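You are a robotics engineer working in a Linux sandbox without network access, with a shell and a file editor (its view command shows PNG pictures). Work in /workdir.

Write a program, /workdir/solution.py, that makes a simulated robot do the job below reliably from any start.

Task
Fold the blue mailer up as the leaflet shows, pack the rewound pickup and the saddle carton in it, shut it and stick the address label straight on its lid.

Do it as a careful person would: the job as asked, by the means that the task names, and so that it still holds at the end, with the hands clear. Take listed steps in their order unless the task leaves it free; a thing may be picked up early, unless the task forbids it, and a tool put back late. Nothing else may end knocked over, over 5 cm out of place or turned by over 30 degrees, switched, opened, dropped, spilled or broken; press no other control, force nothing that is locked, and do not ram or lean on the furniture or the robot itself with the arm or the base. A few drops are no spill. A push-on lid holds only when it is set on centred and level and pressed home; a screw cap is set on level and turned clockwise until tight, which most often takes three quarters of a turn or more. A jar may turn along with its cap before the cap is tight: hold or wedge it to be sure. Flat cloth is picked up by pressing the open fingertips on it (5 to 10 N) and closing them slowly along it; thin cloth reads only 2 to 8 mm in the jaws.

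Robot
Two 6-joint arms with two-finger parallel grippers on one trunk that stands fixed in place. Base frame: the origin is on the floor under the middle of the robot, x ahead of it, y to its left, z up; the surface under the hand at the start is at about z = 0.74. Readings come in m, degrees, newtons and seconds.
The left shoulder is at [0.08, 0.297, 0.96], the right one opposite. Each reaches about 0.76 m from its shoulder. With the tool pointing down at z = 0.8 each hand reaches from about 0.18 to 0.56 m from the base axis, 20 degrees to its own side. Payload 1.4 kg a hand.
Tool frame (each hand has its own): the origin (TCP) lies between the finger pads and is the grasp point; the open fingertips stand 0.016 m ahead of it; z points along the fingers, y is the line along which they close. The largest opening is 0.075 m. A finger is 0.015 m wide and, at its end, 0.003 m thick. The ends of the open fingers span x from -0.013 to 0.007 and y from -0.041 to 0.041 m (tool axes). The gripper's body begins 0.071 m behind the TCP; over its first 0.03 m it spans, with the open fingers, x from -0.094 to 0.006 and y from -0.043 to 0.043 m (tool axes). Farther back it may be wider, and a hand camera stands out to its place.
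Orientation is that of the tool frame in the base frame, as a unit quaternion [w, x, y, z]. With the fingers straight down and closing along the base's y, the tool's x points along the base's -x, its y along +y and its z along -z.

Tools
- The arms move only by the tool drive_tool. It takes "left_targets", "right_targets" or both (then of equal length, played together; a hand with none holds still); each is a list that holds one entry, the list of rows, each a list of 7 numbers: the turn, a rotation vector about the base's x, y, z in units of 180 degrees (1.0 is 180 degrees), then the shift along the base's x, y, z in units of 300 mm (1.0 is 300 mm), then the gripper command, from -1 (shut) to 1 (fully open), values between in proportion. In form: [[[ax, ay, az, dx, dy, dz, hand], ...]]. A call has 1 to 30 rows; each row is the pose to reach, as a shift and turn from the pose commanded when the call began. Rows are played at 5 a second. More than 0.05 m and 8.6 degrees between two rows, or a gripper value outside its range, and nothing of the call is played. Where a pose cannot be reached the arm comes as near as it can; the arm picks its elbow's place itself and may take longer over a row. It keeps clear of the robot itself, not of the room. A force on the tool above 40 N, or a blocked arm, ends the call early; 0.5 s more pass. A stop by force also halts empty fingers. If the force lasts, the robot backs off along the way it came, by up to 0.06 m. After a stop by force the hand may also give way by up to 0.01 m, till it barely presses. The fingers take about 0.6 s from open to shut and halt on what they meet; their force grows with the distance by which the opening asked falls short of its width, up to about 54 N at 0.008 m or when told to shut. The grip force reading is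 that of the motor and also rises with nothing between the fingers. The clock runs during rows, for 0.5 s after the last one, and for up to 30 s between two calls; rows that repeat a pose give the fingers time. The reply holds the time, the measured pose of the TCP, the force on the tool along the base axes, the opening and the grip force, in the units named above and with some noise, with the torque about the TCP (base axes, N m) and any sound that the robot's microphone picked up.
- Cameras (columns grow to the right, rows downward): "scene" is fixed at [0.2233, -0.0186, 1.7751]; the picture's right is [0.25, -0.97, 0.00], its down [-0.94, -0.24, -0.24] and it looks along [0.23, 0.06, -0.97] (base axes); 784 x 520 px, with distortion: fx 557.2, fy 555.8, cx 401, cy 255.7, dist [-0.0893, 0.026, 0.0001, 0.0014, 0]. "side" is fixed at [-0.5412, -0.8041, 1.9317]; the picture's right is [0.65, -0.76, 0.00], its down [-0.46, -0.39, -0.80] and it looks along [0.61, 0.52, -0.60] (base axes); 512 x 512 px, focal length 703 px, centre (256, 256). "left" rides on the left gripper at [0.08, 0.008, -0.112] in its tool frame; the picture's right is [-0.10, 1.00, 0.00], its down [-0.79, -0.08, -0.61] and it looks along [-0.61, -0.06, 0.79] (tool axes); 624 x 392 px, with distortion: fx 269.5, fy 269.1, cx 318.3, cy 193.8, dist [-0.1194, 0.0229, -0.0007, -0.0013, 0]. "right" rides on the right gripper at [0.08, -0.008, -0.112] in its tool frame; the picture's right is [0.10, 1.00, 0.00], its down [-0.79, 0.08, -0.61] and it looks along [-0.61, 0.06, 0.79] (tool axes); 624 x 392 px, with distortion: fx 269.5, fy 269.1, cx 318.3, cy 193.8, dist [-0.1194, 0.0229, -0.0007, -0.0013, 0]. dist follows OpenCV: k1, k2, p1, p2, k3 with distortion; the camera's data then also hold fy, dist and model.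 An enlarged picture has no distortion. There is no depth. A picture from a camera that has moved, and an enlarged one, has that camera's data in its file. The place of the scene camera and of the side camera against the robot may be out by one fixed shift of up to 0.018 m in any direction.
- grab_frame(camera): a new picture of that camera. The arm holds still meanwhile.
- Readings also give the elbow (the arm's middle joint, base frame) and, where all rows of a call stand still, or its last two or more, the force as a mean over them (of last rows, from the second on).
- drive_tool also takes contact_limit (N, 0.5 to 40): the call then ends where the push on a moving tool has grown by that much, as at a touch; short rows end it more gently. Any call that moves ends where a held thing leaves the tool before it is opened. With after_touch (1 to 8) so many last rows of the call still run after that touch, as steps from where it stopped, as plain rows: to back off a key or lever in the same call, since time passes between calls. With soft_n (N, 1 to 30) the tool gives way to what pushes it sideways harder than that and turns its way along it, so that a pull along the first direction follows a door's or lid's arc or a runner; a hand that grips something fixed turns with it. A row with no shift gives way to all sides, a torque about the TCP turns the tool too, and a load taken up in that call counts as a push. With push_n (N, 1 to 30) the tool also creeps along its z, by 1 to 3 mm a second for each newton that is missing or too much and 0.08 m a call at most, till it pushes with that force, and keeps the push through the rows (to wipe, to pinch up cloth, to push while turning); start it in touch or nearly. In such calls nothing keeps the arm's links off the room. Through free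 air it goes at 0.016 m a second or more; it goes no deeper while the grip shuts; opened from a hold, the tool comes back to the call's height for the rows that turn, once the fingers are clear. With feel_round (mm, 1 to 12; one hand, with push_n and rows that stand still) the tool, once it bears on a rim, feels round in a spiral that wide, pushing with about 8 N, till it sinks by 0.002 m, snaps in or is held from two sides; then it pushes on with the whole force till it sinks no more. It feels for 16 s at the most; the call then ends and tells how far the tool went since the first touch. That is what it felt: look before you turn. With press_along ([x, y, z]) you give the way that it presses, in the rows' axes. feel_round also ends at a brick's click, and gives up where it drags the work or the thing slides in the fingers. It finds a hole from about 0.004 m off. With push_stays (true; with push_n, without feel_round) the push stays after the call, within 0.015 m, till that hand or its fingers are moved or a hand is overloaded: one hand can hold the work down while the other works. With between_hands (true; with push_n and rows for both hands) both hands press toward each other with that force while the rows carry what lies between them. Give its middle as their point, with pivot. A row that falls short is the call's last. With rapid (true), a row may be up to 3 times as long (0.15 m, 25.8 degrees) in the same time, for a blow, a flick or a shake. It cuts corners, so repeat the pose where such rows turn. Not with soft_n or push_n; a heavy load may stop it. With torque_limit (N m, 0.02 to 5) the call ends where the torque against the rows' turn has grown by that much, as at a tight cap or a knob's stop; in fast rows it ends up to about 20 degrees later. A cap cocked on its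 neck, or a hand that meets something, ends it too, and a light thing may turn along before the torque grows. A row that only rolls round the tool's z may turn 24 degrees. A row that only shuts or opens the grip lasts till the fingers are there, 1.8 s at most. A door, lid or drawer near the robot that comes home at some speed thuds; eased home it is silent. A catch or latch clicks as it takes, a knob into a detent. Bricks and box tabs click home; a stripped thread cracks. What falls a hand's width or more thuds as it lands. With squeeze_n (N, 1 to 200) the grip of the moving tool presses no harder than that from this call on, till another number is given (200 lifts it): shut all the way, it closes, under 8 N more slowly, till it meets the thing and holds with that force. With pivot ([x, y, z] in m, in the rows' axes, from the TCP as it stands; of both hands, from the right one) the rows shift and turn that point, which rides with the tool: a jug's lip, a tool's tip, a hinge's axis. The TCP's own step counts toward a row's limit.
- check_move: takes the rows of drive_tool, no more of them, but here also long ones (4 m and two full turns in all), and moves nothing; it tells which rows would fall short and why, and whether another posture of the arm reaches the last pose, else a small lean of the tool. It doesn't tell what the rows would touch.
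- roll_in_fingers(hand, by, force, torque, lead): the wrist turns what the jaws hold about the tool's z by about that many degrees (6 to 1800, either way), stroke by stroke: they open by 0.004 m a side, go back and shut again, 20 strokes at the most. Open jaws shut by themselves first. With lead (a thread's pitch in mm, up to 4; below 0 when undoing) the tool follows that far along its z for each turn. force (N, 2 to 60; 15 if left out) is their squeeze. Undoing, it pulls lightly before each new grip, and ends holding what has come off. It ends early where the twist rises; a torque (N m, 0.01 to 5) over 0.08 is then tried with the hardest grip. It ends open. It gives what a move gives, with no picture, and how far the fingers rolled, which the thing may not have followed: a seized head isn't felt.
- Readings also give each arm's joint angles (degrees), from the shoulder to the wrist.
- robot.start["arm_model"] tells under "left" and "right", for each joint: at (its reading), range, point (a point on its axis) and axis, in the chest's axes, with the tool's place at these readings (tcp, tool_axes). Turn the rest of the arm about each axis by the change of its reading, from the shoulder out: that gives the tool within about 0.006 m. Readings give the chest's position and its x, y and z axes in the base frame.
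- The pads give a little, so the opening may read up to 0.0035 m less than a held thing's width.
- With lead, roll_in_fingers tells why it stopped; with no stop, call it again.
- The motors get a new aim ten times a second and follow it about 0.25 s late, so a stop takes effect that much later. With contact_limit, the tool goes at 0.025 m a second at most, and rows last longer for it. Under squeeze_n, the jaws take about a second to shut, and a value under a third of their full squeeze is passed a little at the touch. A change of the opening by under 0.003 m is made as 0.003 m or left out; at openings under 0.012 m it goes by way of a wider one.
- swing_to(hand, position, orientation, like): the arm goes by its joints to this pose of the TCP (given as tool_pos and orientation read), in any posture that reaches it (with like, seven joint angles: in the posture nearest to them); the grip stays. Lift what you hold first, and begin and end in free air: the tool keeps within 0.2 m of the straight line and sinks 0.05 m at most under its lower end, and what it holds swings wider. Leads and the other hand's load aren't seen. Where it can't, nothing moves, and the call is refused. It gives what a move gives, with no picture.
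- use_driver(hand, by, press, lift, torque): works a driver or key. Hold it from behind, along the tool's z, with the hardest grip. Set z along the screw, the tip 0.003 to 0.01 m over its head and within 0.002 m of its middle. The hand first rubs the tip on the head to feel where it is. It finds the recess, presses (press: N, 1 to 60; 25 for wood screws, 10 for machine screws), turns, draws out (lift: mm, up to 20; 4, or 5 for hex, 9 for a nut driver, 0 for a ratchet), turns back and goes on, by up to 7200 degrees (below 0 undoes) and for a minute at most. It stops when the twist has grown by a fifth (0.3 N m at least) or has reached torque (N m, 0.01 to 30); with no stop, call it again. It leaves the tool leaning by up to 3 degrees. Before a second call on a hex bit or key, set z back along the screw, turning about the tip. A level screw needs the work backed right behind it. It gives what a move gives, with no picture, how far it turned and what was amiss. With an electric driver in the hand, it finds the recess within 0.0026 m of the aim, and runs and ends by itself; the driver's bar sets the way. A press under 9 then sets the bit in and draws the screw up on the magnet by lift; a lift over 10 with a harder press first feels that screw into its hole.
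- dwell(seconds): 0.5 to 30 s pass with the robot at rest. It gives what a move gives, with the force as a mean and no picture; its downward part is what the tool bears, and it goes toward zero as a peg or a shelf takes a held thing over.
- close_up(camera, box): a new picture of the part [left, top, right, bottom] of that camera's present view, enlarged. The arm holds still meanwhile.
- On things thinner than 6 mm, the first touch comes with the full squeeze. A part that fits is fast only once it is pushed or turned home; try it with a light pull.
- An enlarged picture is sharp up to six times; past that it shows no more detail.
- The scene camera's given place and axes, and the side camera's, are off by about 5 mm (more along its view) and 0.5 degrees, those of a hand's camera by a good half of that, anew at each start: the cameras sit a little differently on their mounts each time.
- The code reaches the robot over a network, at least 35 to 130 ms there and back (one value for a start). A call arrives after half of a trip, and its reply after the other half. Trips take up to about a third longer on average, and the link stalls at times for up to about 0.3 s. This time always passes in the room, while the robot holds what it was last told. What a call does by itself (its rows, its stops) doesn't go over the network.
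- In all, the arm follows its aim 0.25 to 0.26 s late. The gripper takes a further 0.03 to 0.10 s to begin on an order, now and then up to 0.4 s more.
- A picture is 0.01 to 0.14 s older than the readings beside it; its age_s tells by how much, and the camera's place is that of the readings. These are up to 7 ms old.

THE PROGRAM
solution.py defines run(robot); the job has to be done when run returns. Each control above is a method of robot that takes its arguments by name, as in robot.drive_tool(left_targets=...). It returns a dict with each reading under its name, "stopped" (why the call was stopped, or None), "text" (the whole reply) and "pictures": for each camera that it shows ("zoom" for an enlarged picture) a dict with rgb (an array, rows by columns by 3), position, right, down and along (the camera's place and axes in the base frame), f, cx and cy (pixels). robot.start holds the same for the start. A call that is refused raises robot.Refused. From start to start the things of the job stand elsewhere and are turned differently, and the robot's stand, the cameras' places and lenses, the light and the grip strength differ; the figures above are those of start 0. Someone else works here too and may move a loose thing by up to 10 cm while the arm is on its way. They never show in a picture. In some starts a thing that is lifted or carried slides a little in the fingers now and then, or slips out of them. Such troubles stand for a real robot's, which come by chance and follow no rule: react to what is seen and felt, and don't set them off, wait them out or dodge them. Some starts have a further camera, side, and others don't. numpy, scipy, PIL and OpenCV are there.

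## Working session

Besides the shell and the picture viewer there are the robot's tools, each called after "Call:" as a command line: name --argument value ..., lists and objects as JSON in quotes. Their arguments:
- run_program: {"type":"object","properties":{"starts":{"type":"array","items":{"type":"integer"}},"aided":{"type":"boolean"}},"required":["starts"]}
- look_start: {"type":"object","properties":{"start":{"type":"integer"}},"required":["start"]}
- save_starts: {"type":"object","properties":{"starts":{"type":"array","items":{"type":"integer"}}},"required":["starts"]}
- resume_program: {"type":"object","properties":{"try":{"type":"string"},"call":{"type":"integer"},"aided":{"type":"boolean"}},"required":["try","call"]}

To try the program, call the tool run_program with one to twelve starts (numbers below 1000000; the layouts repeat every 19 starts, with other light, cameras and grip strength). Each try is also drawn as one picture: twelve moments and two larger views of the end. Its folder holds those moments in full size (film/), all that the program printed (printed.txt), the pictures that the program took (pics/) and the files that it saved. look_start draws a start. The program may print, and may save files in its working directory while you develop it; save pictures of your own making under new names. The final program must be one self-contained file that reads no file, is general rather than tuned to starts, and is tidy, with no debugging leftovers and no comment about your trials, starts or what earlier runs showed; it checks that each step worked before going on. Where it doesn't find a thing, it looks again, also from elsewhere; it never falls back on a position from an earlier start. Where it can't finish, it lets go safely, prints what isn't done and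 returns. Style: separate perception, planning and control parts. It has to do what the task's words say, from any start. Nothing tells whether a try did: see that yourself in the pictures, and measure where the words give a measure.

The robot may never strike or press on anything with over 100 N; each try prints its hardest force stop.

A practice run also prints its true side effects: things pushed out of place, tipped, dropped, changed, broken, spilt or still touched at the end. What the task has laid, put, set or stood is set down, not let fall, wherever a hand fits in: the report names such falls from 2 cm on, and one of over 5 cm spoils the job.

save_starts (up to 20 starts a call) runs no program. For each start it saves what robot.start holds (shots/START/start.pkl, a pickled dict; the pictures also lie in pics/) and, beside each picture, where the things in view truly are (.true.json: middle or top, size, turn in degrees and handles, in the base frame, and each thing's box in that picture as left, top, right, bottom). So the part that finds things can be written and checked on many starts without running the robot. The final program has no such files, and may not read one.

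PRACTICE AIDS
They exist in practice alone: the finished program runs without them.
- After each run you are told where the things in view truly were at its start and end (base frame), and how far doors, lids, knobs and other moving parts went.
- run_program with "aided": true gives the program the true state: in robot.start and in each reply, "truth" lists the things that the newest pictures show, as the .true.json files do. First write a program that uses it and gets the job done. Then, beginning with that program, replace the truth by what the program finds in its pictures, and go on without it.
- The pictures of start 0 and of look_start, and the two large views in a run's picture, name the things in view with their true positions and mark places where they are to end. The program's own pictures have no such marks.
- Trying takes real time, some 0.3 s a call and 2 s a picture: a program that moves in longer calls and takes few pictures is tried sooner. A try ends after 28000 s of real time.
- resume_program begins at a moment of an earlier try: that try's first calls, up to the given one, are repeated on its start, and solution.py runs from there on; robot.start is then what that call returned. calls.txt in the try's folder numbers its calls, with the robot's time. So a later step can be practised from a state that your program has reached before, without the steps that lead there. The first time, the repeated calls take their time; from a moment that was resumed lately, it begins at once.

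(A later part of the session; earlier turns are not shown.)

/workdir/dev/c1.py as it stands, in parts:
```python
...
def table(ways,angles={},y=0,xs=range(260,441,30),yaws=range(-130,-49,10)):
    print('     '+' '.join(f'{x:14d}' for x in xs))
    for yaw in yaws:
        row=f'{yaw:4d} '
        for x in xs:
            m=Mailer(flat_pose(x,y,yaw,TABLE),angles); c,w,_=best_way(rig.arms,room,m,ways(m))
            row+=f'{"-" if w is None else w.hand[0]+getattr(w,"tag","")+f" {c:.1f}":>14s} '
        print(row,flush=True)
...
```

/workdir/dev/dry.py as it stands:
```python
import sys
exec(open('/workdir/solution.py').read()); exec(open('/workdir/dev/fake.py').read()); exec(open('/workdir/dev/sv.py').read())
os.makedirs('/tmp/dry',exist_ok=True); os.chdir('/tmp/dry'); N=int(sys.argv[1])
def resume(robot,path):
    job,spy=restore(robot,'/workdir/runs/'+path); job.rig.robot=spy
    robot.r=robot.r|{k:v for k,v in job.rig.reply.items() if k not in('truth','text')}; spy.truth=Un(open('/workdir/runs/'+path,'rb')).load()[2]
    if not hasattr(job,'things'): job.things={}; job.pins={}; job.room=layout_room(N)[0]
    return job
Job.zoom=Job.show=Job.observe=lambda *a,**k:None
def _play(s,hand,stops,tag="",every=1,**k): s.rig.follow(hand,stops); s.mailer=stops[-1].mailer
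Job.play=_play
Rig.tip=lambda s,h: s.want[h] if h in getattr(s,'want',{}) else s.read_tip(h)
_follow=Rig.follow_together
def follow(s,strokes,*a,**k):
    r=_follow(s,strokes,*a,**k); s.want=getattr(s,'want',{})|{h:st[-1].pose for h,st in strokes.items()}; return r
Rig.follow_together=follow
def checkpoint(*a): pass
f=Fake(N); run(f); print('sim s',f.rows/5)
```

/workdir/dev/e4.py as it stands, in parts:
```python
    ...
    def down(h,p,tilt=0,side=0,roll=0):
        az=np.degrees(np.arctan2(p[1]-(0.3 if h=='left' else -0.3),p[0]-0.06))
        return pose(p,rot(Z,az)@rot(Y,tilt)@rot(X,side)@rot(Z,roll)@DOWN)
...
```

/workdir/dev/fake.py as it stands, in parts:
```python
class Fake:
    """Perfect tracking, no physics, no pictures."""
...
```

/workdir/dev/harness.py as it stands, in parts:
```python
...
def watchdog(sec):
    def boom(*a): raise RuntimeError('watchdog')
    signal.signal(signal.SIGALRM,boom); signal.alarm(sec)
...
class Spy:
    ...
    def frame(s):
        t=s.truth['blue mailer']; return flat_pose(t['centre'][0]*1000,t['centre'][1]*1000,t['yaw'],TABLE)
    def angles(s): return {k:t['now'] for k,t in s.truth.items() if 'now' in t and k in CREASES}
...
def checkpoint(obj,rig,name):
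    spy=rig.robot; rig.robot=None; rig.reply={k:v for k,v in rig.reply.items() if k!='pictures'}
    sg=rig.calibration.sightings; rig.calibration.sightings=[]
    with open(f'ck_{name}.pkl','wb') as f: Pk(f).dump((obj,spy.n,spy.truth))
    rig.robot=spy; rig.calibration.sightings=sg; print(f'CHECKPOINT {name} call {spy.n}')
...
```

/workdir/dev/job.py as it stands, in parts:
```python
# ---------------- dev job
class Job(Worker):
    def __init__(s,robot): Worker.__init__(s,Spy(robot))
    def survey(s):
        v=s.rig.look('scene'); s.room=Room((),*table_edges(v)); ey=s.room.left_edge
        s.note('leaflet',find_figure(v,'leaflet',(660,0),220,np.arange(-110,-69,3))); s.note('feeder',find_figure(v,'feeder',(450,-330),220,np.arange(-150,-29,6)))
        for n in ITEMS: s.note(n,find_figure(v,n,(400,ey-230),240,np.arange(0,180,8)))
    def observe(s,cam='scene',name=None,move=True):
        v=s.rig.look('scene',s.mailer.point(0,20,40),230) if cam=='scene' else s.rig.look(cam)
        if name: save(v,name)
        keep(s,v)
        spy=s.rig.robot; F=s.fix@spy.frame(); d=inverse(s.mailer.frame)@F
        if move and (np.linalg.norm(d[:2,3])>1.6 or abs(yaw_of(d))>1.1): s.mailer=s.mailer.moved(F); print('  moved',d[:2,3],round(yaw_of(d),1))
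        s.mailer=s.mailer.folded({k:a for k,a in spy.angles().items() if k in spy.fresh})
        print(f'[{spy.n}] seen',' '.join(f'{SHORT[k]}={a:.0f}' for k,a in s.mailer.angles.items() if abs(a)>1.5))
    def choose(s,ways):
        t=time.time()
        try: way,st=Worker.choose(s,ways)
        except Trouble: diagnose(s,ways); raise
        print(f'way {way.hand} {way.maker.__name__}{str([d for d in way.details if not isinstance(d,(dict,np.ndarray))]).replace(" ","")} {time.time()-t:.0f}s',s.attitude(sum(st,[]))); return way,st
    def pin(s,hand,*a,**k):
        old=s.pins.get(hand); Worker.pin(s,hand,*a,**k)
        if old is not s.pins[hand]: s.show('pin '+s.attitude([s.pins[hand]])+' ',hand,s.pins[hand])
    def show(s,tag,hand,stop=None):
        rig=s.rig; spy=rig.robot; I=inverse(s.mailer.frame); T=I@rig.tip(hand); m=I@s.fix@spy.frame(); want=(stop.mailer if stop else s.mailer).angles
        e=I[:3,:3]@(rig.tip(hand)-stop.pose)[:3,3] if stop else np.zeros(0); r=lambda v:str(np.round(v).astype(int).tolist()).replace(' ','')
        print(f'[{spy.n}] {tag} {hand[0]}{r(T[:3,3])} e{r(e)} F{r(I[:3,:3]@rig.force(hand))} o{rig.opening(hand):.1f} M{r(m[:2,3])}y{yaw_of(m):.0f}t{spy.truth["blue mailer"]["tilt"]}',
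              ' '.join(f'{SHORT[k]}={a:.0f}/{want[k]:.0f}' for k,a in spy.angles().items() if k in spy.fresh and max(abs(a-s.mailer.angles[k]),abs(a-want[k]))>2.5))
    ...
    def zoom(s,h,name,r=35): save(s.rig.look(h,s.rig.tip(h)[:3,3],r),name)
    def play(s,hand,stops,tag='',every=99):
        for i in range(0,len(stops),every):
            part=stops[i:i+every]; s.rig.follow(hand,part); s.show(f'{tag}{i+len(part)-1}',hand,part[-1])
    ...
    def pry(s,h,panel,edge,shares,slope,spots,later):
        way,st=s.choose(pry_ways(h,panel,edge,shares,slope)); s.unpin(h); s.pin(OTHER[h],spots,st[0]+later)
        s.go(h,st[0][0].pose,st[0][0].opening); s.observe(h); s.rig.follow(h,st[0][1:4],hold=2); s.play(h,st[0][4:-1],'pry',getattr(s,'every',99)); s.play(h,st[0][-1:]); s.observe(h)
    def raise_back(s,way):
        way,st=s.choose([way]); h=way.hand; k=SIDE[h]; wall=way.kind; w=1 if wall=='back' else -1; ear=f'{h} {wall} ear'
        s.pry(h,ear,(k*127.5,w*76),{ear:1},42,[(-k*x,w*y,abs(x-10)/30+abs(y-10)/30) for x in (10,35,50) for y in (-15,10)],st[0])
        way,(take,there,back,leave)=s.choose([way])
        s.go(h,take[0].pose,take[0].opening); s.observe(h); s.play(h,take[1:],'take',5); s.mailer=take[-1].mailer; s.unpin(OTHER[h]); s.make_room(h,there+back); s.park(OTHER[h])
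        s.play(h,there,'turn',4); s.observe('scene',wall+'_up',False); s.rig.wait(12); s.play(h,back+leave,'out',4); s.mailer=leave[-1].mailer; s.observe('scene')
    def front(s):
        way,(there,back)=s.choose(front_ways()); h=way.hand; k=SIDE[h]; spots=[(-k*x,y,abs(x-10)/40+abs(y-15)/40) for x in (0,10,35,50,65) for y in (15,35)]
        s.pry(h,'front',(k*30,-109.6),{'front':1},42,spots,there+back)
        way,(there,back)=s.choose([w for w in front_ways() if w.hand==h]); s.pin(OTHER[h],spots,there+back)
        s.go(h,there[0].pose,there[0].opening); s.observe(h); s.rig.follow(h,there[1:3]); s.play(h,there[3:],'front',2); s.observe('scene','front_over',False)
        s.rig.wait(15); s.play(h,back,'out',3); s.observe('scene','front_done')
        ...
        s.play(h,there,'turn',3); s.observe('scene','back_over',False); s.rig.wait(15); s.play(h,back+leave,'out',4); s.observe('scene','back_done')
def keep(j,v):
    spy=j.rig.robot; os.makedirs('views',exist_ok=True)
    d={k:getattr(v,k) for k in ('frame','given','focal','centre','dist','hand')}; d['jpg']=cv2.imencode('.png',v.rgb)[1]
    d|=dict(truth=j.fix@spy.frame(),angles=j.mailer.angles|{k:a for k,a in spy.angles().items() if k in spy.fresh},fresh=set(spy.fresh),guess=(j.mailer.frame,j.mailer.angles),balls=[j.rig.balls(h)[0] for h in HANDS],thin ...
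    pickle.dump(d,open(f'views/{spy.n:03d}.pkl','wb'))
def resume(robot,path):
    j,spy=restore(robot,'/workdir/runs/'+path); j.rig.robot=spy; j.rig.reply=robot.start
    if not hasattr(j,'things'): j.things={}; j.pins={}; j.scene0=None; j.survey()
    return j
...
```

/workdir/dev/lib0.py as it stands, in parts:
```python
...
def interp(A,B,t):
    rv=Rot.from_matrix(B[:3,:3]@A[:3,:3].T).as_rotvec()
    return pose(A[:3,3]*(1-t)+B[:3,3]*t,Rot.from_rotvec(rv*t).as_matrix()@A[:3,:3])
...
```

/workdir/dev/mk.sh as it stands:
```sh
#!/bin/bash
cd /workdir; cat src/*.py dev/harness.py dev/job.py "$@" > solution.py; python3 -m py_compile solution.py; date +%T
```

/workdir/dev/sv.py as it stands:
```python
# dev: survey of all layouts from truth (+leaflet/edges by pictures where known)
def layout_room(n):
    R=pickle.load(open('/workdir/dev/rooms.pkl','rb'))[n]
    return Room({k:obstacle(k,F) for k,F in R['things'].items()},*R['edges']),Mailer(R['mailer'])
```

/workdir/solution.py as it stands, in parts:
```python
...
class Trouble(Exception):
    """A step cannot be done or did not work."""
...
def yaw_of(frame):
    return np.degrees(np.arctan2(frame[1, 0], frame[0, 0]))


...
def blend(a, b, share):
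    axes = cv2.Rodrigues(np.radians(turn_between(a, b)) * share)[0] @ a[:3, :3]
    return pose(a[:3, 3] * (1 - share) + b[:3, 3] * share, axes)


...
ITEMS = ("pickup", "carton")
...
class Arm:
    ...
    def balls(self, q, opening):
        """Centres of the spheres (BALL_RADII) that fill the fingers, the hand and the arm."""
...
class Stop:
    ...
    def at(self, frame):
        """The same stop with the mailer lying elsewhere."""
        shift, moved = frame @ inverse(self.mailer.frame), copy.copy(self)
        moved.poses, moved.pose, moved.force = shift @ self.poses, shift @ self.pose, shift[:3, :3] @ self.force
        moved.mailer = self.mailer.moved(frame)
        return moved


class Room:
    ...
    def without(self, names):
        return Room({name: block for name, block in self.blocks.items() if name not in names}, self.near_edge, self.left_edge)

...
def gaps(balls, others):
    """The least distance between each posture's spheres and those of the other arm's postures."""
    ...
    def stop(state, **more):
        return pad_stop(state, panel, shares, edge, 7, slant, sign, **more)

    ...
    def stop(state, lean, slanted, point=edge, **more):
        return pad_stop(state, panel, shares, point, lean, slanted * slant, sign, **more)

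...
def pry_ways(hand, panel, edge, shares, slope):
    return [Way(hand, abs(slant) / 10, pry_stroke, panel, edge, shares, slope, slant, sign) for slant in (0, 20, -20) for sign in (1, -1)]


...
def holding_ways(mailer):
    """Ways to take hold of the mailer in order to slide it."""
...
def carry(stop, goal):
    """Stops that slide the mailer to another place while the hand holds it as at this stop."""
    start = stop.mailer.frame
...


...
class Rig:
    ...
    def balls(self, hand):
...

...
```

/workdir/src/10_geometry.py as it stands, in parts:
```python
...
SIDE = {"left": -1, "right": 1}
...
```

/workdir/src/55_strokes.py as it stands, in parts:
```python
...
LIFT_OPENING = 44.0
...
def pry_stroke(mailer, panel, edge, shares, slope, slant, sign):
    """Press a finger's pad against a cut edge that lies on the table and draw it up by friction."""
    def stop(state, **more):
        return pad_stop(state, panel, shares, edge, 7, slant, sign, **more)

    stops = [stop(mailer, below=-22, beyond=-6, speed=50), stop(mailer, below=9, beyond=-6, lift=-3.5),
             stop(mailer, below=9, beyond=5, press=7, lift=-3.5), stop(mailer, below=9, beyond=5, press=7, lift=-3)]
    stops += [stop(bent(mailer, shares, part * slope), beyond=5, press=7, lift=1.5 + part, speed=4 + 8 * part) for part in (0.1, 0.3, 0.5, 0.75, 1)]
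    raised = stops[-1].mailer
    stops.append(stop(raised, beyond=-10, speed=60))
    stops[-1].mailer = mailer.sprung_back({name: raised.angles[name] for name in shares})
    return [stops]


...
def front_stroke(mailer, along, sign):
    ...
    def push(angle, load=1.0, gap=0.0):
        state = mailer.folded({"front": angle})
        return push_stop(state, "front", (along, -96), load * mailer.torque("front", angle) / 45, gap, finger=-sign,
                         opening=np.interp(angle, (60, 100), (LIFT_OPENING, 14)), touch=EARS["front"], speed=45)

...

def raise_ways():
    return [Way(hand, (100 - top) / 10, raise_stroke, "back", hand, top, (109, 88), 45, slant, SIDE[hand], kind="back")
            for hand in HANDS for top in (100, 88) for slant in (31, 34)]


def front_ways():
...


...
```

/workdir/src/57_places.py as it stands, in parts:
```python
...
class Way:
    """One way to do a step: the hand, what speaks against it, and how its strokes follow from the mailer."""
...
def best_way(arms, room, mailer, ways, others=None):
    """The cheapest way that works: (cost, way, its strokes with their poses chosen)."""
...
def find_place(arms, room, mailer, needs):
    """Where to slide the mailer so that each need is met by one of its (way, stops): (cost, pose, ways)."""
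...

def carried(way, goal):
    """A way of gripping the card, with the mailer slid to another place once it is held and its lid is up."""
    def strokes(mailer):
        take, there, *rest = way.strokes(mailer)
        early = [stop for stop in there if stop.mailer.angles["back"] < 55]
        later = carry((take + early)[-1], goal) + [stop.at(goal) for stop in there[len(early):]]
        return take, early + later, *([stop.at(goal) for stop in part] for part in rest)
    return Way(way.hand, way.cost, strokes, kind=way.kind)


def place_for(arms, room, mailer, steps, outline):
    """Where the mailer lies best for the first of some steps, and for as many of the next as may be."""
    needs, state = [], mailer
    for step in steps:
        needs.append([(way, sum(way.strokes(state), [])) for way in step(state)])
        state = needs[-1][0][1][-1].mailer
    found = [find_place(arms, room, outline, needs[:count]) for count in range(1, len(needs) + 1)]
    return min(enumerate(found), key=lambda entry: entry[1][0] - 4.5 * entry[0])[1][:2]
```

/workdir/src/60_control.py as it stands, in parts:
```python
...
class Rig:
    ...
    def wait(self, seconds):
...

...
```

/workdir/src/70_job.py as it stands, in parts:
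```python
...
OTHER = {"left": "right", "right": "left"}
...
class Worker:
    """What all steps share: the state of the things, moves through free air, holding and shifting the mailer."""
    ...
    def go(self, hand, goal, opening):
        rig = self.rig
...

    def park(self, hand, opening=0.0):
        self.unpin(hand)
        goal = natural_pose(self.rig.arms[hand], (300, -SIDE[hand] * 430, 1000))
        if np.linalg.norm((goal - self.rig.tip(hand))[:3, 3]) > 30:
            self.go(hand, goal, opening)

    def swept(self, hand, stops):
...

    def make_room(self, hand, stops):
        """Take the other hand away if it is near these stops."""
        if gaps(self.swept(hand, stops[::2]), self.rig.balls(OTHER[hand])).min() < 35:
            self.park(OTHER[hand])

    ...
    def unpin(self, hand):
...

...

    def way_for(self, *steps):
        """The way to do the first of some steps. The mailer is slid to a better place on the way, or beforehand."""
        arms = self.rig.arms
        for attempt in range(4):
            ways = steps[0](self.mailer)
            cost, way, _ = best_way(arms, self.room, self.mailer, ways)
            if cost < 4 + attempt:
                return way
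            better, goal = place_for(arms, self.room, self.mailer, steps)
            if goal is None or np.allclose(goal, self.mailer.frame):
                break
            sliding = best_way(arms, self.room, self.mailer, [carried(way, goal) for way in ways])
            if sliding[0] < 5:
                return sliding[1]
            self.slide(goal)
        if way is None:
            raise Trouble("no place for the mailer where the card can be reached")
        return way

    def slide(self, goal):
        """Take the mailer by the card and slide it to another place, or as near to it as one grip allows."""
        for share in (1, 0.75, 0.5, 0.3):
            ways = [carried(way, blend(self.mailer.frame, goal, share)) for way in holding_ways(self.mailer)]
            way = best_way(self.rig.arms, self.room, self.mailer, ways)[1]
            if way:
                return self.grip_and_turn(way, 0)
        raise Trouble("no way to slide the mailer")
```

```bash
cd /workdir && python3 - <<'E'
p='src/55_strokes.py'; s=open(p).read()
s=s.replace('''def raise_ways():
    return [Way(hand, (100 - top) / 10, raise_stroke, "back", hand, top, (109, 88), 45, slant, SIDE[hand], kind="back")
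            for hand in HANDS for top in (100, 88) for slant in (31, 34)]
''','''def raise_ways(wall):
    tops, facing = ((100, 88), 1) if wall == "back" else ((58, 46), -1)
    return [Way(hand, (tops[0] - top) / 10, raise_stroke, wall, hand, top, (109, 88), 45, slant, facing * SIDE[hand] * facing, kind=wall)
            for hand in HANDS for top in tops for slant in (31, 34)]
''').replace("facing * SIDE[hand] * facing","SIDE[hand]").replace('tops, facing = ((100, 88), 1) if wall == "back" else ((58, 46), -1)','tops = (100, 88) if wall == "back" else (58, 46)')
s=s.replace("speed=4 + 8 * part) for part","speed=10 + 15 * part) for part")
open(p,'w').write(s)
p='dev/job.py'; s=open(p).read()
s=s.replace("def raise_back(s,way):\n        way,st=s.choose([way]);","def raise_wall(s,ways,hold=0):\n        way,st=s.choose(ways);").replace("s.rig.wait(12); s.play(h,back+leave","hold and s.rig.wait(hold); s.play(h,back+leave")
s=s.replace("""        s.pry(h,'front',(k*30,-109.6),{'front':1},42,spots,there+back)
        way,(there,back)=s.choose([w for w in front_ways() if w.hand==h]); s.pin""","        s.pin")
open(p,'w').write(s)
E
cat > dev/e22.py <<'E'
def run(robot):
    watchdog(1500)
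    j=resume(robot,'028_start6/ck_b1.pkl'); rig=j.rig; spy=rig.robot
    j.raise_wall(raise_ways('front')); checkpoint(j,j.rig,'f0')
    j.front(); checkpoint(j,j.rig,'f1')
E
dev/mk.sh dev/e22.py; python3 dev/dry.py 6
```

```text
22:45:05
r ['front', 'right', 58, (109, 88), 45, 34, 1] 22 1=feeder:-4b74 9=feeder:-8b104 19=feeder:-44b104 20=feeder:-41b74 21=feeder:-27b74
r ['front', 'right', 46, (109, 88), 45, 34, 1] 21 1=feeder:-4b74 9=feeder:-8b104 18=feeder:-45b104 19=feeder:-41b74 20=feeder:-28b60
r ['front', 'right', 46, (109, 88), 45, 31, 1] 21 1=feeder:-5b74 7=feeder:-5b74 8=feeder:-4b104 9=feeder:-11b104 18=feeder:-48b104 19=feeder:-44b74 20=feeder:-31b60
r ['front', 'right', 58, (109, 88), 45, 31, 1] 22 1=feeder:-5b74 7=feeder:-5b74 8=feeder:-4b104 9=feeder:-11b104 14=feeder:-4b104 19=feeder:-48b104 20=feeder:-45b74
l ['front', 'left', 58, (109, 88), 45, 31, -1] 22 0=platform:-38b138 1=platform:-38b138 2=platform:-34b138 3=platform:-43b138 4=platform:-53b138 5=platform:-45b138 6=platform:-36b138
l ['front', 'left', 58, (109, 88), 45, 34, -1] 22 0=platform:-40b138 1=platform:-40b138 2=platform:-35b138 3=platform:-45b138 4=platform:-50b138 5=platform:-41b138 6=platform:-31b138
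l ['front', 'left', 46, (109, 88), 45, 31, -1] 21 0=platform:-38b138 1=platform:-38b138 2=platform:-34b138 3=platform:-43b138 4=platform:-53b138 5=platform:-45b138 6=platform:-36b138
l ['front', 'left', 46, (109, 88), 45, 34, -1] 21 0=platform:-40b138 1=platform:-40b138 2=platform:-35b138 3=platform:-45b138 4=platform:-50b138 5=platform:-41b138 6=platform:-31b138Traceback (most recent call last):
  File "/workdir/dev/dry.py", line 18, in <module>
    f=Fake(N); run(f); print('sim s',f.rows/5)
               ~~~^^^
  File "<string>", line 1592, in run
  File "<string>", line 1529, in raise_wall
  File "<string>", line 1503, in choose
  File "<string>", line 1397, in choose
Trouble: no way to reach the card
```

```bash
cd /workdir && python3 - <<'E'
p='src/57_places.py'; s=open(p).read()
a=s.index("def carried(way, goal):")
s=s[:a]+'''def carried(way, goal):
    """A way of gripping the card, with the mailer slid to another place once it is held and its lid is off the table."""
    def strokes(mailer):
        take, there, *rest = way.strokes(mailer)
        early = [stop for stop in there if stop.mailer.angles["back"] < 42 and way.kind == "back"]
        later = carry((take + early)[-1], goal) + [stop.at(goal) for stop in there[len(early):]]
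        return take, early + later, *([stop.at(goal) for stop in part] for part in rest)
    return Way(way.hand, way.cost, strokes, kind=way.kind)


def place_for(arms, room, mailer, steps):
    """Where the mailer lies best for the first of some steps, and for as many of the next as may be."""
    needs, state = [], mailer
    for step in steps:
        needs.append([(way, sum(way.strokes(state), [])) for way in step(state)])
        state = needs[-1][0][1][-1].mailer
    found = [find_place(arms, room, mailer, needs[:count]) for count in range(1, len(needs) + 1)]
    return min(enumerate(found), key=lambda entry: entry[1][0] - 4.5 * entry[0])[1][1]
'''
open(p,'w').write(s)
p='src/70_job.py'; s=open(p).read()
a=s.index("    def way_for(self")
s=s[:a]+'''    def way_for(self, *steps):
        """The way to do the first of some steps, after sliding the mailer to a better place if need be."""
        for attempt in range(4):
            cost, way, _ = best_way(self.rig.arms, self.room, self.mailer, steps[0](self.mailer))
            if cost < 3.5 + attempt:
                break
            goal = place_for(self.rig.arms, self.room, self.mailer, steps)
            if goal is None or np.allclose(goal, self.mailer.frame):
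                break
            self.slide(goal)
        if way is None:
            raise Trouble("no place for the mailer where the card can be reached")
        return way

    def carrying(self, ways, goal):
        """The best of some grips, with the mailer slid to a place or as near to it as one grip allows."""
        for share in (1, 0.75, 0.5, 0.3) if goal is not None else ():
            part_way = blend(self.mailer.frame, goal, share)
            way = best_way(self.rig.arms, self.room, self.mailer, [carried(way, part_way) for way in ways])[1]
            if way:
                return way
        return None

    def slide(self, goal):
        way = self.carrying(holding_ways(self.mailer), goal)
        if way is None:
            raise Trouble("no way to slide the mailer")
        self.grip_and_turn(way)

    def approach(self, hand, stops):
        """Bring a hand to the first of some stops and look at the mailer from there."""
        self.unpin(hand)
        self.make_room(hand, stops)
        self.go(hand, stops[0].pose, stops[0].opening)
        self.observe(hand)

    def play(self, hand, stops, hold=1):
        if stops:
            self.rig.follow(hand, stops, hold)
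            self.mailer = stops[-1].mailer

    def pry(self, hand, panel, edge, shares, slope, spots, later):
        """Lift a panel that lies on the table, so that it stays a little off it; the other hand holds the card down."""
        way, (stops,) = self.choose(pry_ways(hand, panel, edge, shares, slope))
        self.unpin(hand)
        self.pin(OTHER[hand], spots, stops + later)
        self.approach(hand, stops)
        stops, = self.choose([way])[1]
        self.play(hand, stops[:4], hold=2)
        self.play(hand, stops[4:])
        self.observe(hand)

    def grip_and_turn(self, way, seconds=0):
        """Take hold of the card, by an ear if the way has a wall as its kind; move it, hold it so, and let go."""
        hand, s, w = way.hand, SIDE[way.hand], 1 if way.kind == "back" else -1
        take = self.choose([way])[1][0]
        if way.kind:
            ear = f"{hand} {way.kind} ear"
            spots = [(-s * x, w * y, abs(x - 10) / 30 + abs(y - 10) / 30) for x in (10, 35, 50) for y in (-15, 10)]
            if self.mailer.angles[ear] < 8:
                self.pry(hand, ear, (s * 127.5, w * 76), {ear: 1}, 42, spots, take)
                take = self.choose([way])[1][0]
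            self.pin(OTHER[hand], spots, take)
        else:
            self.park(OTHER[hand])
        self.approach(hand, take)
        take, there, back, leave = self.choose([way])[1]
        self.play(hand, take, hold=2)
        self.park(OTHER[hand])
        self.play(hand, there)
        if seconds:
            self.rig.wait(seconds)
        self.play(hand, back + leave)
        self.observe("scene")


class Folder(Worker):
    """The steps of the leaflet."""

    def raise_walls(self):
        steps = [lambda _: raise_ways("back"), lambda _: raise_ways("front"), lambda _: front_ways(), overfold_ways]
        for i, seconds in enumerate((8, 0)):
            way = self.way_for(*steps[i:])
            after = way.strokes(self.mailer)[-1][-1].mailer
            goal = place_for(self.rig.arms, self.room, after, steps[i + 1:])
            self.grip_and_turn(self.carrying([way], goal) or way, seconds)
        self.push_front(self.way_for(*steps[2:]))
        self.grip_and_turn(self.way_for(overfold_ways), 15)

    def push_front(self, way):
        hand, s = way.hand, SIDE[way.hand]
        there, back = self.choose([way])[1]
        self.unpin(hand)
        self.pin(OTHER[hand], [(-s * x, y, abs(x - 10) / 40 + abs(y - 15) / 40) for x in (0, 10, 35, 50, 65) for y in (15, 35)], there + back)
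        self.approach(hand, there)
        there, back = self.choose([way])[1]
        self.play(hand, there)
        self.rig.wait(15)
        self.play(hand, back)
        self.observe("scene")
'''
s=s.replace('''        if gaps(self.swept(hand, stops[::2]), self.rig.balls(OTHER[hand])).min() < 35:''','''        if OTHER[hand] not in self.pins and gaps(self.swept(hand, stops[::2]), self.rig.balls(OTHER[hand])).min() < 35:''')
s=s.replace('''        self.unpin(hand)
        self.make_room(hand, [pin])''','''        for either in HANDS:
            self.unpin(either)
        self.make_room(hand, [pin])''')
open(p,'w').write(s)
p='dev/job.py'; s=open(p).read()
s=s.replace("class Job(Worker):","class Job(Folder):")
a=s.index("    def play(s,hand"); b=s.index("def keep(j,v):")
s=s[:a]+'''    def play(s,hand,stops,hold=1):
        every=getattr(s,'every',99)
        for i in range(0,len(stops),every):
            part=stops[i:i+every]; s.rig.follow(hand,part,hold); s.show(f'{i+len(part)}/{len(stops)}',hand,part[-1])
        if stops: s.mailer=stops[-1].mailer
    def slide(s,goal):
        print('slide to',goal[:2,3],round(yaw_of(goal)),'from',s.mailer.frame[:2,3],round(yaw_of(s.mailer.frame))); Worker.slide(s,goal)
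'''+s[b:]
s=s.replace("""        print(f'way {way.hand}""","""        if way is getattr(s,'last',None): return way,st
        s.last=way; print(f'way {way.hand}""")
s=s.replace("def checkpoint","def checkpoint")
open(p,'w').write(s)
p='dev/harness.py'; s=open(p).read()
s=s.replace("    spy=rig.robot; rig.robot=None;","    obj.last=None; spy=rig.robot; rig.robot=None;")
open(p,'w').write(s)
p='dev/dry.py'; s=open(p).read()
s=s.replace('''def _play(s,hand,stops,tag="",every=1,**k): s.rig.follow(hand,stops); s.mailer=stops[-1].mailer
Job.play=_play
''','')
open(p,'w').write(s)
E
cat > dev/b1.py <<'E'
import sys
exec(open('/workdir/solution.py').read()); exec(open('/workdir/dev/fake.py').read()); exec(open('/workdir/dev/sv.py').read())
P=lambda F:f'{F[0,3]:.0f},{F[1,3]:.0f},{yaw_of(F):.0f}'
class W(Folder):
    def grip_and_turn(s,way,seconds=None):
        c,_,st=best_way(s.rig.arms,s.room,s.mailer,[way]); m=st[-1][-1].mailer
        s.o+=f' | {"slide " if seconds is None else ""}{way.hand[0]}{"" if np.allclose(m.frame,s.mailer.frame) else " "+P(m.frame)} {c:.1f}'; s.mailer=m
    def push_front(s,way): s.grip_and_turn(way,1)
for n in map(int,sys.argv[1:]):
    j=W(Fake(10)); j.room,j.mailer=layout_room(n); j.o=f'{n}: {P(j.mailer.frame)}'; t=time.time()
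    if os.environ.get('NOITEMS'): j.room=j.room.without(ITEMS)
    try: j.raise_walls()
    except Trouble as e: j.o+=f' {e}'
    print(j.o,f'{time.time()-t:.0f}s',flush=True)
E
dev/mk.sh dev/e22.py; (NOITEMS=1 python3 dev/b1.py 0 1 2 3 4 5 6 7 8 9 > /tmp/o1 2>&1 & NOITEMS=1 python3 dev/b1.py 10 11 12 13 14 15 16 17 18 > /tmp/o2 2>&1; wait); cat /tmp/o1 /tmp/o2
```

```text
22:46:39
0: 357,103,-51 | l 360,100,-70 2.2 | r 0.8 | r 0.4 | r 1.8 19s
1: 305,-59,-92 | slide l 340,80,-60 3.3 | l 360,80,-70 1.1 | r 0.8 | r 0.4 | r 1.4 32s
2: 294,69,-58 | slide r 360,100,-110 3.4 | r 1.1 | l 0.8 | l 0.4 | l 1.5 34s
3: 355,-138,-66 | l 400,-100,-100 1.2 | l 0.7 | l 0.4 | r 1.2 23s
4: 249,-65,-64 | slide r 302,104,-54 3.8 | slide r 320,160,-50 3.3 | l 400,180,-80 2.3 | r 0.7 | l 0.4 | l 2.1 30s
5: 334,133,-96 | slide r 360,140,-110 3.3 | r 390,140,-88 1.2 | slide r 400,140,-80 3.3 | r 0.7 | l 0.4 | l 1.0 48s
6: 386,-112,-69 | l 440,0,-90 1.1 | l 0.6 | l 0.4 | r 1.1 28s
7: 234,-15,-70 | slide r 314,101,-55 3.8 | l 400,120,-80 2.2 | r 0.7 | l 0.4 | l 2.1 28s
8: 258,-54,-79 | l 320,2,-110 1.1 | slide r 340,20,-120 1.8 | l 0.6 | l 0.5 | l 2.2 22s
9: 307,11,-108 | slide l 360,100,-70 3.3 | l 1.1 | r 0.8 | r 0.4 | r 1.4 18s
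10: 341,-142,-83 | slide l 360,20,-70 3.3 | l 1.1 | r 0.8 | r 0.4 | r 1.4 33s
11: 271,-125,-92 | l 440,-60,-90 1.1 | l 0.6 | l 0.4 | r 1.4 25s
12: 347,-46,-111 | slide l 360,60,-70 3.3 | l 1.1 | r 0.8 | r 0.4 | r 1.5 41s
13: 339,-41,-117 | slide l 380,0,-70 3.9 | l 1.1 | r 0.7 | l 0.4 | r 1.5 28s
14: 235,-54,-108 | slide l 340,40,-130 3.8 | r 2.4 | l 0.6 | l 0.4 | l 2.8 29s
15: 312,57,-84 | l 360,120,-70 1.2 | r 1.0 | r 0.4 | r 1.4 19s
16: 361,-71,-62 | l 400,20,-80 1.0 | r 0.7 | l 0.4 | r 1.4 26s
17: 303,-25,-128 | slide l 340,20,-120 3.3 | r 400,20,-100 1.0 | l 0.7 | l 0.4 | l 1.4 28s
18: 257,-76,-87 | l 319,-4,-112 1.1 | slide r 340,20,-120 2.0 | l 0.6 | l 0.5 | l 2.2 29s
```

```bash
cd /workdir && cat > dev/e22.py <<'E'
def run(robot):
    watchdog(1500)
    j=resume(robot,'027_start6/ck_cal.pkl'); rig=j.rig; spy=rig.robot
    j.raise_walls(); checkpoint(j,j.rig,'walls')
E
dev/mk.sh dev/e22.py; python3 dev/dry.py 6
```

```text
22:51:30
way left strokes[] 0s 15@142c-92 38@143c-102 46@160c-114 46@-162c-122 58@-151c-149 58@170c-131
way left pry_stroke['leftbackear',(-127.5,76),42,0,-1] 0s 7@180c-90
way left strokes[] 0s 15@142c-92 38@143c-102 46@160c-114 46@-162c-122 58@-151c-149 58@170c-131
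way right strokes[] 0s 16@-41c-92 39@-40c-103 59@-33c-119 41@-2c-118 47@-9c-122 52@-21c-120
way right pry_stroke['rightfrontear',(127.5,-76),42,0,1] 0s 7@0c-90
way right strokes[] 0s 16@-41c-92 39@-40c-103 59@-33c-119 41@-2c-118 47@-9c-122 52@-21c-120
way right front_stroke[30,-1] 0s 14@-90c0 12@-90c-0
way right regrip_stroke['back','right',143,(111,85),22,59,-1] 0s 32@14c166 32@-15c-175 46@-44c-169 59@-53c-154 42@-41c179 31@10c167
sim s 153.6
```

Call:
resume_program --try "027_start6" --call 34 --aided true

```text
start 6: the program ran to its end; ended at 261 s after 50 calls; force stops 0; side effects: none; picture: runs/040_start6/film.png
truly, at the start (base frame, m): blue mailer middle [0.386, -0.112, 0.741], turned -69.0 degrees; rewound pickup middle [0.363, 0.195, 0.748], turned -5.0 degrees; blue mailer inside top [0.39, -0.11, 0.743], turned -69.0 degrees; saddle carton middle [0.483, 0.137, 0.748], turned -30.0 degrees; address label middle [0.448, -0.36, 0.815], turned -127.0 degrees; blue mailer left inner wall middle [0.323, 0.053, 0.741], turned to -0.0 degrees (shut 90.0, open 0.0); blue mailer right front ear middle [0.349, -0.236, 0.741], turned to -0.0 degrees (shut 90.0, open 0.0); blue mailer left wall top middle [0.334, 0.023, 0.741], turned to -0.0 degrees (shut 90.0, open 0.0); blue mailer left outer wall middle [0.346, -0.007, 0.741], turned to -0.0 degrees (shut 90.0, open 0.0); blue mailer front wall middle [0.311, -0.141, 0.741], turned to 0.0 degrees (shut 90.0, open 0.0); blue mailer right outer wall middle [0.426, -0.217, 0.741], turned to -0.0 degrees (shut 90.0, open 0.0); blue mailer right wall top middle [0.438, -0.247, 0.741], turned to -0.0 degrees (shut 90.0, open 0.0); blue mailer left back ear middle [0.423, 0.012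, 0.741], turned to 0.0 degrees (shut 90.0, open 0.0); blue mailer left front ear middle [0.276, -0.045, 0.741], turned to -0.0 degrees (shut 90.0, open 0.0); blue mailer right inner wall middle [0.449, -0.277, 0.741], turned to -0.0 degrees (shut 90.0, open 0.0); blue mailer right back ear middle [0.497, -0.179, 0.741], turned to 0.0 degrees (shut 90.0, open 0.0)
truly, at the end (base frame, m): blue mailer middle [0.365, -0.021, 0.741], turned -73.0 degrees; rewound pickup middle [0.364, 0.196, 0.748], turned -6.0 degrees; blue mailer inside top [0.369, -0.02, 0.743], turned -73.0 degrees; saddle carton middle [0.483, 0.137, 0.748], turned -30.0 degrees; address label middle [0.448, -0.36, 0.815], turned -127.0 degrees; blue mailer right lid wing middle [0.458, -0.09, 0.848], turned to 0.0 degrees (shut 90.0, open 0.0); blue mailer right back ear middle [0.448, -0.103, 0.769], turned to 1.0 degrees (shut 90.0, open 0.0); blue mailer right wall top middle [0.406, -0.16, 0.742], turned to 1.3 degrees (shut 90.0, open 0.0); blue mailer right inner wall middle [0.415, -0.19, 0.744], turned to 0.2 degrees (shut 90.0, open 0.0); blue mailer right outer wall middle [0.397, -0.129, 0.742], turned to 0.8 degrees (shut 90.0, open 0.0); blue mailer lid middle [0.432, -0.001, 0.848], turned to 0.2 degrees (shut 90.0, open 0.0); blue mailer right front ear middle [0.332, -0.136, 0.768], turned to 21.6 degrees (shut 90.0, open 0.0); blue mailer back wall middle [0.419, -0.005, 0.77], turned to 80.1 degrees (shut 90.0, open 0.0); blue mailer tuck flap middle [0.444, 0.002, 0.922], turned to -0.0 degrees (shut 90.0, open 0.0); blue mailer front wall middle [0.297, -0.041, 0.763], turned to 48.0 degrees (shut 90.0, open 0.0); blue mailer left lid wing middle [0.405, 0.088, 0.848], turned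 to 0.0 degrees (shut 90.0, open 0.0)
truly, parts that move: blue mailer left inner wall turns from 90 (shut) to 0 (open) degrees: -0 at the start, -0 to -0 on the way, -0 at the end; blue mailer right front ear turns from 90 (shut) to 0 (open) degrees: -0 at the start, -0 to 45.3 on the way, 21.6 at the end; blue mailer left wall top turns from 90 (shut) to 0 (open) degrees: -0 at the start, -0 to -0 on the way, -0 at the end; blue mailer left outer wall turns from 90 (shut) to 0 (open) degrees: -0 at the start, -0 to 0.1 on the way, 0.1 at the end; blue mailer front wall turns from 90 (shut) to 0 (open) degrees: 0 at the start, -0.4 to 90.9 on the way, 48 at the end; blue mailer right outer wall turns from 90 (shut) to 0 (open) degrees: -0 at the start, -0 to 7.8 on the way, 0.8 at the end; blue mailer right wall top turns from 90 (shut) to 0 (open) degrees: -0 at the start, -0 to 1.6 on the way, 1.3 at the end; blue mailer left back ear turns from 90 (shut) to 0 (open) degrees: 0 at the start, 0 to 45.7 on the way, 11.4 at the end
c-92 38@143c-102 46@160c-114 46@-162c-122 59@179c-179 58@170c-131
way left pry_stroke['leftbackear',(-127.5,76),42,0,-1] 0s 7@180c-90
[37] pin 0@-180c-135  r[13,9,0] e[3,-1,-3] F[0,1,21] o0.0 M[0,0]y-0t0 
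[39] seen 
[40] 4/4 l[-101,76,2] e[0,0,-1] F[-6,1,1] o43.6 M[0,0]y-0t0 
[41] 6/6 l[-101,75,38] e[0,-1,-4] F[3,3,0] o43.0 M[0,0]y-0t0 lbe=8/19
[42] seen lbe=8
way left strokes[] 0s 15@142c-92 38@143c-102 46@160c-114 46@-162c-122 59@179c-179 58@170c-131
[44] seen lbe=8
[45] 10/10 l[-102,84,23] e[-1,-4,1] F[-3,-3,1] o2.0 M[0,0]y-0t0 lbe=46/45
[49] 10/10 l[-190,42,29] e[-4,-6,-7] F[-1,-1,2] o2.0 M[-74,3]y4t1 lbe=3/20 back=97/100
[51] 7/7 l[-145,73,57] e[0,0,-2] F[0,-1,-1] o25.8 M[0,4]y3t0 lbe=11/20 back=52/55
  moved [-0.5  3.6] 2.7
[52] seen back=52 lbe=11
way right strokes[] 0s 16@-41c-92 39@-40c-103 53@-43c-115 53@-28c-122 47@-15c-123 55@-29c-123
way right pry_stroke['rightfrontear',(127.5,-76),42,0,1] 0s 7@-0c-90
[54] pin 12@-135c-67  l[-19,-11,-1] e[-9,-1,-5] F[0,-1,22] o0.0 M[0,0]y-0t0 
[56] seen back=52 lbe=11
[57] 4/4 r[101,-76,3] e[1,0,0] F[7,1,3] o43.6 M[0,0]y-0t0 
[58] 6/6 r[101,-77,40] e[-1,-2,-2] F[0,1,-1] o43.0 M[0,0]y-1t0 rfe=13/19
[59] seen back=52 lbe=11 rfe=13
way right strokes[] 0s 16@-41c-92 39@-40c-103 54@-46c-118 49@-20c-123 49@-20c-123 55@-29c-123
[61] seen back=52 lbe=11 rfe=13
[62] 10/10 r[103,-82,25] e[3,6,3] F[0,2,2] o2.0 M[0,0]y-1t0 rfe=45/45
[65] 5/5 r[103,-72,39] e[1,3,2] F[-1,-2,3] o2.0 M[-4,-7]y-1t4 rfe=29/20 front=39/46
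[66] 7/7 r[137,-98,53] e[-2,-3,-1] F[-1,-1,-1] o26.0 M[-5,-5]y1t0 front=16/24
  moved [-4.9 -5.4] 0.7
[67] seen front=16 back=50 lbe=11 rfe=22
way right front_stroke[30,1] 0s 14@-90c-180 12@-90c-180
[69] pin 24@150c-155  l[-40,17,1] e[-5,2,-4] F[1,1,22] o0.0 M[0,0]y-0t0 
[71] seen front=16 back=50 lbe=11 rfe=22
[72] 13/13 r[32,-41,20] e[2,-32,-9] F[-2,-6,5] o13.6 M[1,2]y1t0 front=91/145
[74] 5/5 r[31,-56,74] e[1,-1,-2] F[0,0,-1] o29.6 M[0,3]y2t0 front=49/79
  moved [0.1 3.2] 2.0
[75] seen front=49 back=50 lbe=11 rfe=22
way right regrip_stroke['back','right',143,(111,85),32,59,-1] 0s 31@7c168 35@-25c-170 53@-50c-164 50@-48c-165 31@-9c-177 31@10c167
[79] seen front=49 back=50 lbe=11 rfe=22
[80] 4/4 r[111,54,37] e[0,2,2] F[0,0,3] o2.0 M[-10,10]y-6t1 back=81/82
[81] 5/5 r[108,25,26] e[-3,1,4] F[0,1,6] o2.2 M[-14,7]y-4t9 ro=8/0 rbe=-10/0 back=137/143
[83] 7/7 r[132,56,69] e[-2,-1,-4] F[-1,-1,0] o26.0 M[-10,11]y-6t0 back=80/80
  moved [-9.6 10.6] -6.0
[84] seen front=48 back=80 lbe=11 rfe=22
CHECKPOINT walls call 84
```

```bash
cd /workdir && python3 - <<'E'
p='src/55_strokes.py'; s=open(p).read()
s=s.replace("opening=np.interp(angle, (60, 100), (LIFT_OPENING, 14)), touch","opening=LIFT_OPENING, touch")
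open(p,'w').write(s)
E
cat > dev/e22.py <<'E'
def run(robot):
    watchdog(1500)
    j=resume(robot,'027_start6/ck_cal.pkl'); rig=j.rig; spy=rig.robot
    pf=j.push_front
    def push(way):
        del j.push_front; checkpoint(j,rig,'f0'); j.every=3; pf(way); j.every=99; checkpoint(j,rig,'f1')
    j.push_front=push
    j.raise_walls(); checkpoint(j,j.rig,'walls')
E
dev/mk.sh dev/e22.py; python3 dev/dry.py 6 | tail -3
```

```text
22:54:37
way right front_stroke[30,-1] 0s 14@-90c0 12@-90c-0
way right regrip_stroke['back','right',143,(111,85),22,59,-1] 0s 32@14c166 32@-15c-175 46@-44c-169 59@-53c-154 42@-41c179 31@10c167
sim s 155.6
```

Call:
resume_program --try "027_start6" --call 34 --aided true

```text
start 6: the program crashed; ended at 215 s after 42 calls; force stops 0; side effects: none; picture: runs/041_start6/film.png
truly, at the start (base frame, m): blue mailer middle [0.386, -0.112, 0.741], turned -69.0 degrees; rewound pickup middle [0.363, 0.195, 0.748], turned -5.0 degrees; blue mailer inside top [0.39, -0.11, 0.743], turned -69.0 degrees; saddle carton middle [0.483, 0.137, 0.748], turned -30.0 degrees; address label middle [0.448, -0.36, 0.815], turned -127.0 degrees; blue mailer left inner wall middle [0.323, 0.053, 0.741], turned to -0.0 degrees (shut 90.0, open 0.0); blue mailer right front ear middle [0.349, -0.236, 0.741], turned to -0.0 degrees (shut 90.0, open 0.0); blue mailer left wall top middle [0.334, 0.023, 0.741], turned to -0.0 degrees (shut 90.0, open 0.0); blue mailer left outer wall middle [0.346, -0.007, 0.741], turned to -0.0 degrees (shut 90.0, open 0.0); blue mailer front wall middle [0.311, -0.141, 0.741], turned to 0.0 degrees (shut 90.0, open 0.0); blue mailer right outer wall middle [0.426, -0.217, 0.741], turned to -0.0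 degrees (shut 90.0, open 0.0); blue mailer right wall top middle [0.438, -0.247, 0.741], turned to -0.0 degrees (shut 90.0, open 0.0); blue mailer left back ear middle [0.423, 0.012, 0.741], turned to 0.0 degrees (shut 90.0, open 0.0); blue mailer left front ear middle [0.276, -0.045, 0.741], turned to -0.0 degrees (shut 90.0, open 0.0); blue mailer right inner wall middle [0.449, -0.277, 0.741], turned to -0.0 degrees (shut 90.0, open 0.0); blue mailer right back ear middle [0.497, -0.179, 0.741], turned to 0.0 degrees (shut 90.0, open 0.0)
truly, at the end (base frame, m): blue mailer middle [0.348, -0.052, 0.741], turned -68.0 degrees; rewound pickup middle [0.363, 0.195, 0.748], turned -5.0 degrees; blue mailer inside top [0.352, -0.05, 0.743], turned -68.0 degrees; saddle carton middle [0.483, 0.137, 0.748], turned -30.0 degrees; address label middle [0.448, -0.36, 0.815], turned -127.0 degrees; blue mailer left lid wing middle [0.422, 0.078, 0.829], turned to -0.8 degrees (shut 90.0, open 0.0); blue mailer tuck flap middle [0.496, 0.007, 0.89], turned to -0.0 degrees (shut 90.0, open 0.0); blue mailer left back ear middle [0.371, 0.067, 0.766], turned to 10.1 degrees (shut 90.0, open 0.0); blue mailer lid middle [0.456, -0.009, 0.829], turned to 2.2 degrees (shut 90.0, open 0.0); blue mailer left wall top middle [0.295, 0.083, 0.742], turned to 0.0 degrees (shut 90.0, open 0.0); blue mailer left inner wall middle [0.283, 0.113, 0.742], turned to 0.0 degrees (shut 90.0, open 0.0); blue mailer back wall middle [0.413, -0.026, 0.765], turned to 52.7 degrees (shut 90.0, open 0.0); blue mailer left outer wall middle [0.307, 0.053, 0.742], turned to 0.2 degrees (shut 90.0, open 0.0); blue mailer right lid wing middle [0.49, -0.096, 0.829], turned to 0.0 degrees (shut 90.0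, open 0.0); blue mailer left front ear middle [0.237, 0.015, 0.742], turned to 0.1 degrees (shut 90.0, open 0.0); blue mailer right back ear middle [0.449, -0.122, 0.763], turned to 0.0 degrees (shut 90.0, open 0.0)
truly, parts that move: blue mailer left inner wall turns from 90 (shut) to 0 (open) degrees: -0 at the start, -0 to -0 on the way, 0 at the end; blue mailer right front ear turns from 90 (shut) to 0 (open) degrees: -0 at the start, -0 to -0 on the way, 0 at the end; blue mailer left wall top turns from 90 (shut) to 0 (open) degrees: -0 at the start, -0 to -0 on the way, 0 at the end; blue mailer left outer wall turns from 90 (shut) to 0 (open) degrees: -0 at the start, -0 to 0.4 on the way, 0.2 at the end; blue mailer front wall turns from 90 (shut) to 0 (open) degrees: 0 at the start, 0 to 1.4 on the way, 1.2 at the end; blue mailer right outer wall turns from 90 (shut) to 0 (open) degrees: -0 at the start, -0 to -0 on the way, 0 at the end; blue mailer right wall top turns from 90 (shut) to 0 (open) degrees: -0 at the start, -0 to -0 on the way, -0 at the end; blue mailer left back ear turns from 90 (shut) to 0 (open) degrees: 0 at the start, 0 to 45.7 on the way, 10.1 at the end
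[0,0]y-0t0 lbe=46/45
[49] 10/10 l[-191,42,29] e[-5,-6,-7] F[1,0,2] o2.0 M[-75,4]y5t0 lbe=2/20 back=98/100
[51] 7/7 l[-145,73,57] e[1,0,-2] F[1,2,-1] o25.8 M[0,5]y4t0 lbe=10/20 back=52/55
  moved [-0.1  4.6] 3.7
[52] seen back=52 lbe=10
slide to [360. -40.] -70 from [364.3 -38.3] -66
way left strokes[] 0s 64@170c-149 64@167c-153
[54] seen back=52 lbe=10
[55] 4/4 l[-61,89,115] e[-1,0,-1] F[1,2,1] o2.8 M[6,-9]y1t0 back=64/72 lid=6/-0
[56] 1/1 l[-56,91,116] e[-2,2,0] F[-1,-3,1] o2.8 M[6,-7]y-2t0 back=67/72 lid=5/-0
[57] 3/3 l[-136,137,129] e[-1,-2,-5] F[1,0,0] o44.2 M[9,-8]y4t0 back=53/52
  moved [ 9.  -8.4] 3.7
[58] seen back=53 lbe=10
slide to [360. -40.] -70 from [355.2 -51.3] -66
way left strokes[] 0s 63@171c-151 63@168c-155
[60] seen back=53 lbe=10
[61] 4/4 l[-59,89,117] e[1,1,1] F[1,2,0] o2.8 M[7,-7]y0t0 back=66/72 lid=7/1
[62] 1/1 l[-63,97,117] e[0,-3,0] F[-1,-2,1] o2.8 M[-1,-3]y-3t0 back=67/72 lid=6/1
[63] 3/3 l[-135,134,132] e[0,-2,-4] F[0,0,-2] o42.2 M[10,-16]y2t0 back=53/53
  moved [ 10.3 -16.3] 1.7
[64] seen back=53 lbe=10
slide to [360. -40.] -70 from [348.2 -55.2] -68
way left strokes[] 0s 63@171c-152 63@170c-153
[66] seen back=53 lbe=10
[67] 4/4 l[-60,88,115] e[0,0,-1] F[1,2,1] o2.8 M[7,-7]y1t0 back=66/72 lid=7/1
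[68] 1/1 l[-69,102,115] e[-2,-4,-1] F[0,-2,0] o2.8 M[-4,4]y-1t0 back=66/72 lid=6/1
[69] 3/3 l[-135,133,131] e[0,-2,-5] F[0,0,0] o42.8 M[7,-17]y3t0 back=53/53
  moved [  6.8 -17.2] 2.7
[70] seen back=53 lbe=10
slide to [360. -40.] -70 from [346.2 -52.2] -67
way left strokes[] 0s 63@171c-152 63@169c-154
[72] seen back=53 lbe=10
[73] 4/4 l[-58,89,117] e[2,2,0] F[1,1,1] o2.8 M[6,-6]y-0t0 back=66/72 lid=7/1
[74] 1/1 l[-62,102,116] e[0,-5,0] F[0,-3,1] o2.8 M[1,2]y-2t0 back=66/72 lid=6/1
[75] 3/3 l[-135,134,133] e[0,-1,-3] F[1,-3,0] o42.2 M[8,-19]y2t0 back=53/53
  moved [  8.3 -18.8] 1.7
[76] seen back=53 lid=2 lbe=10
Traceback (most recent call last):
  File "solution.py", line 1651, in run
    j.raise_walls(); checkpoint(j,j.rig,'walls')
    ~~~~~~~~~~~~~^^
  File "solution.py", line 1481, in raise_walls
    way = self.way_for(*steps[i:])
  File "solution.py", line 1410, in way_for
    raise Trouble("no place for the mailer where the card can be reached")
<run_path>.Trouble: no place for the mailer where the card can be reached
```

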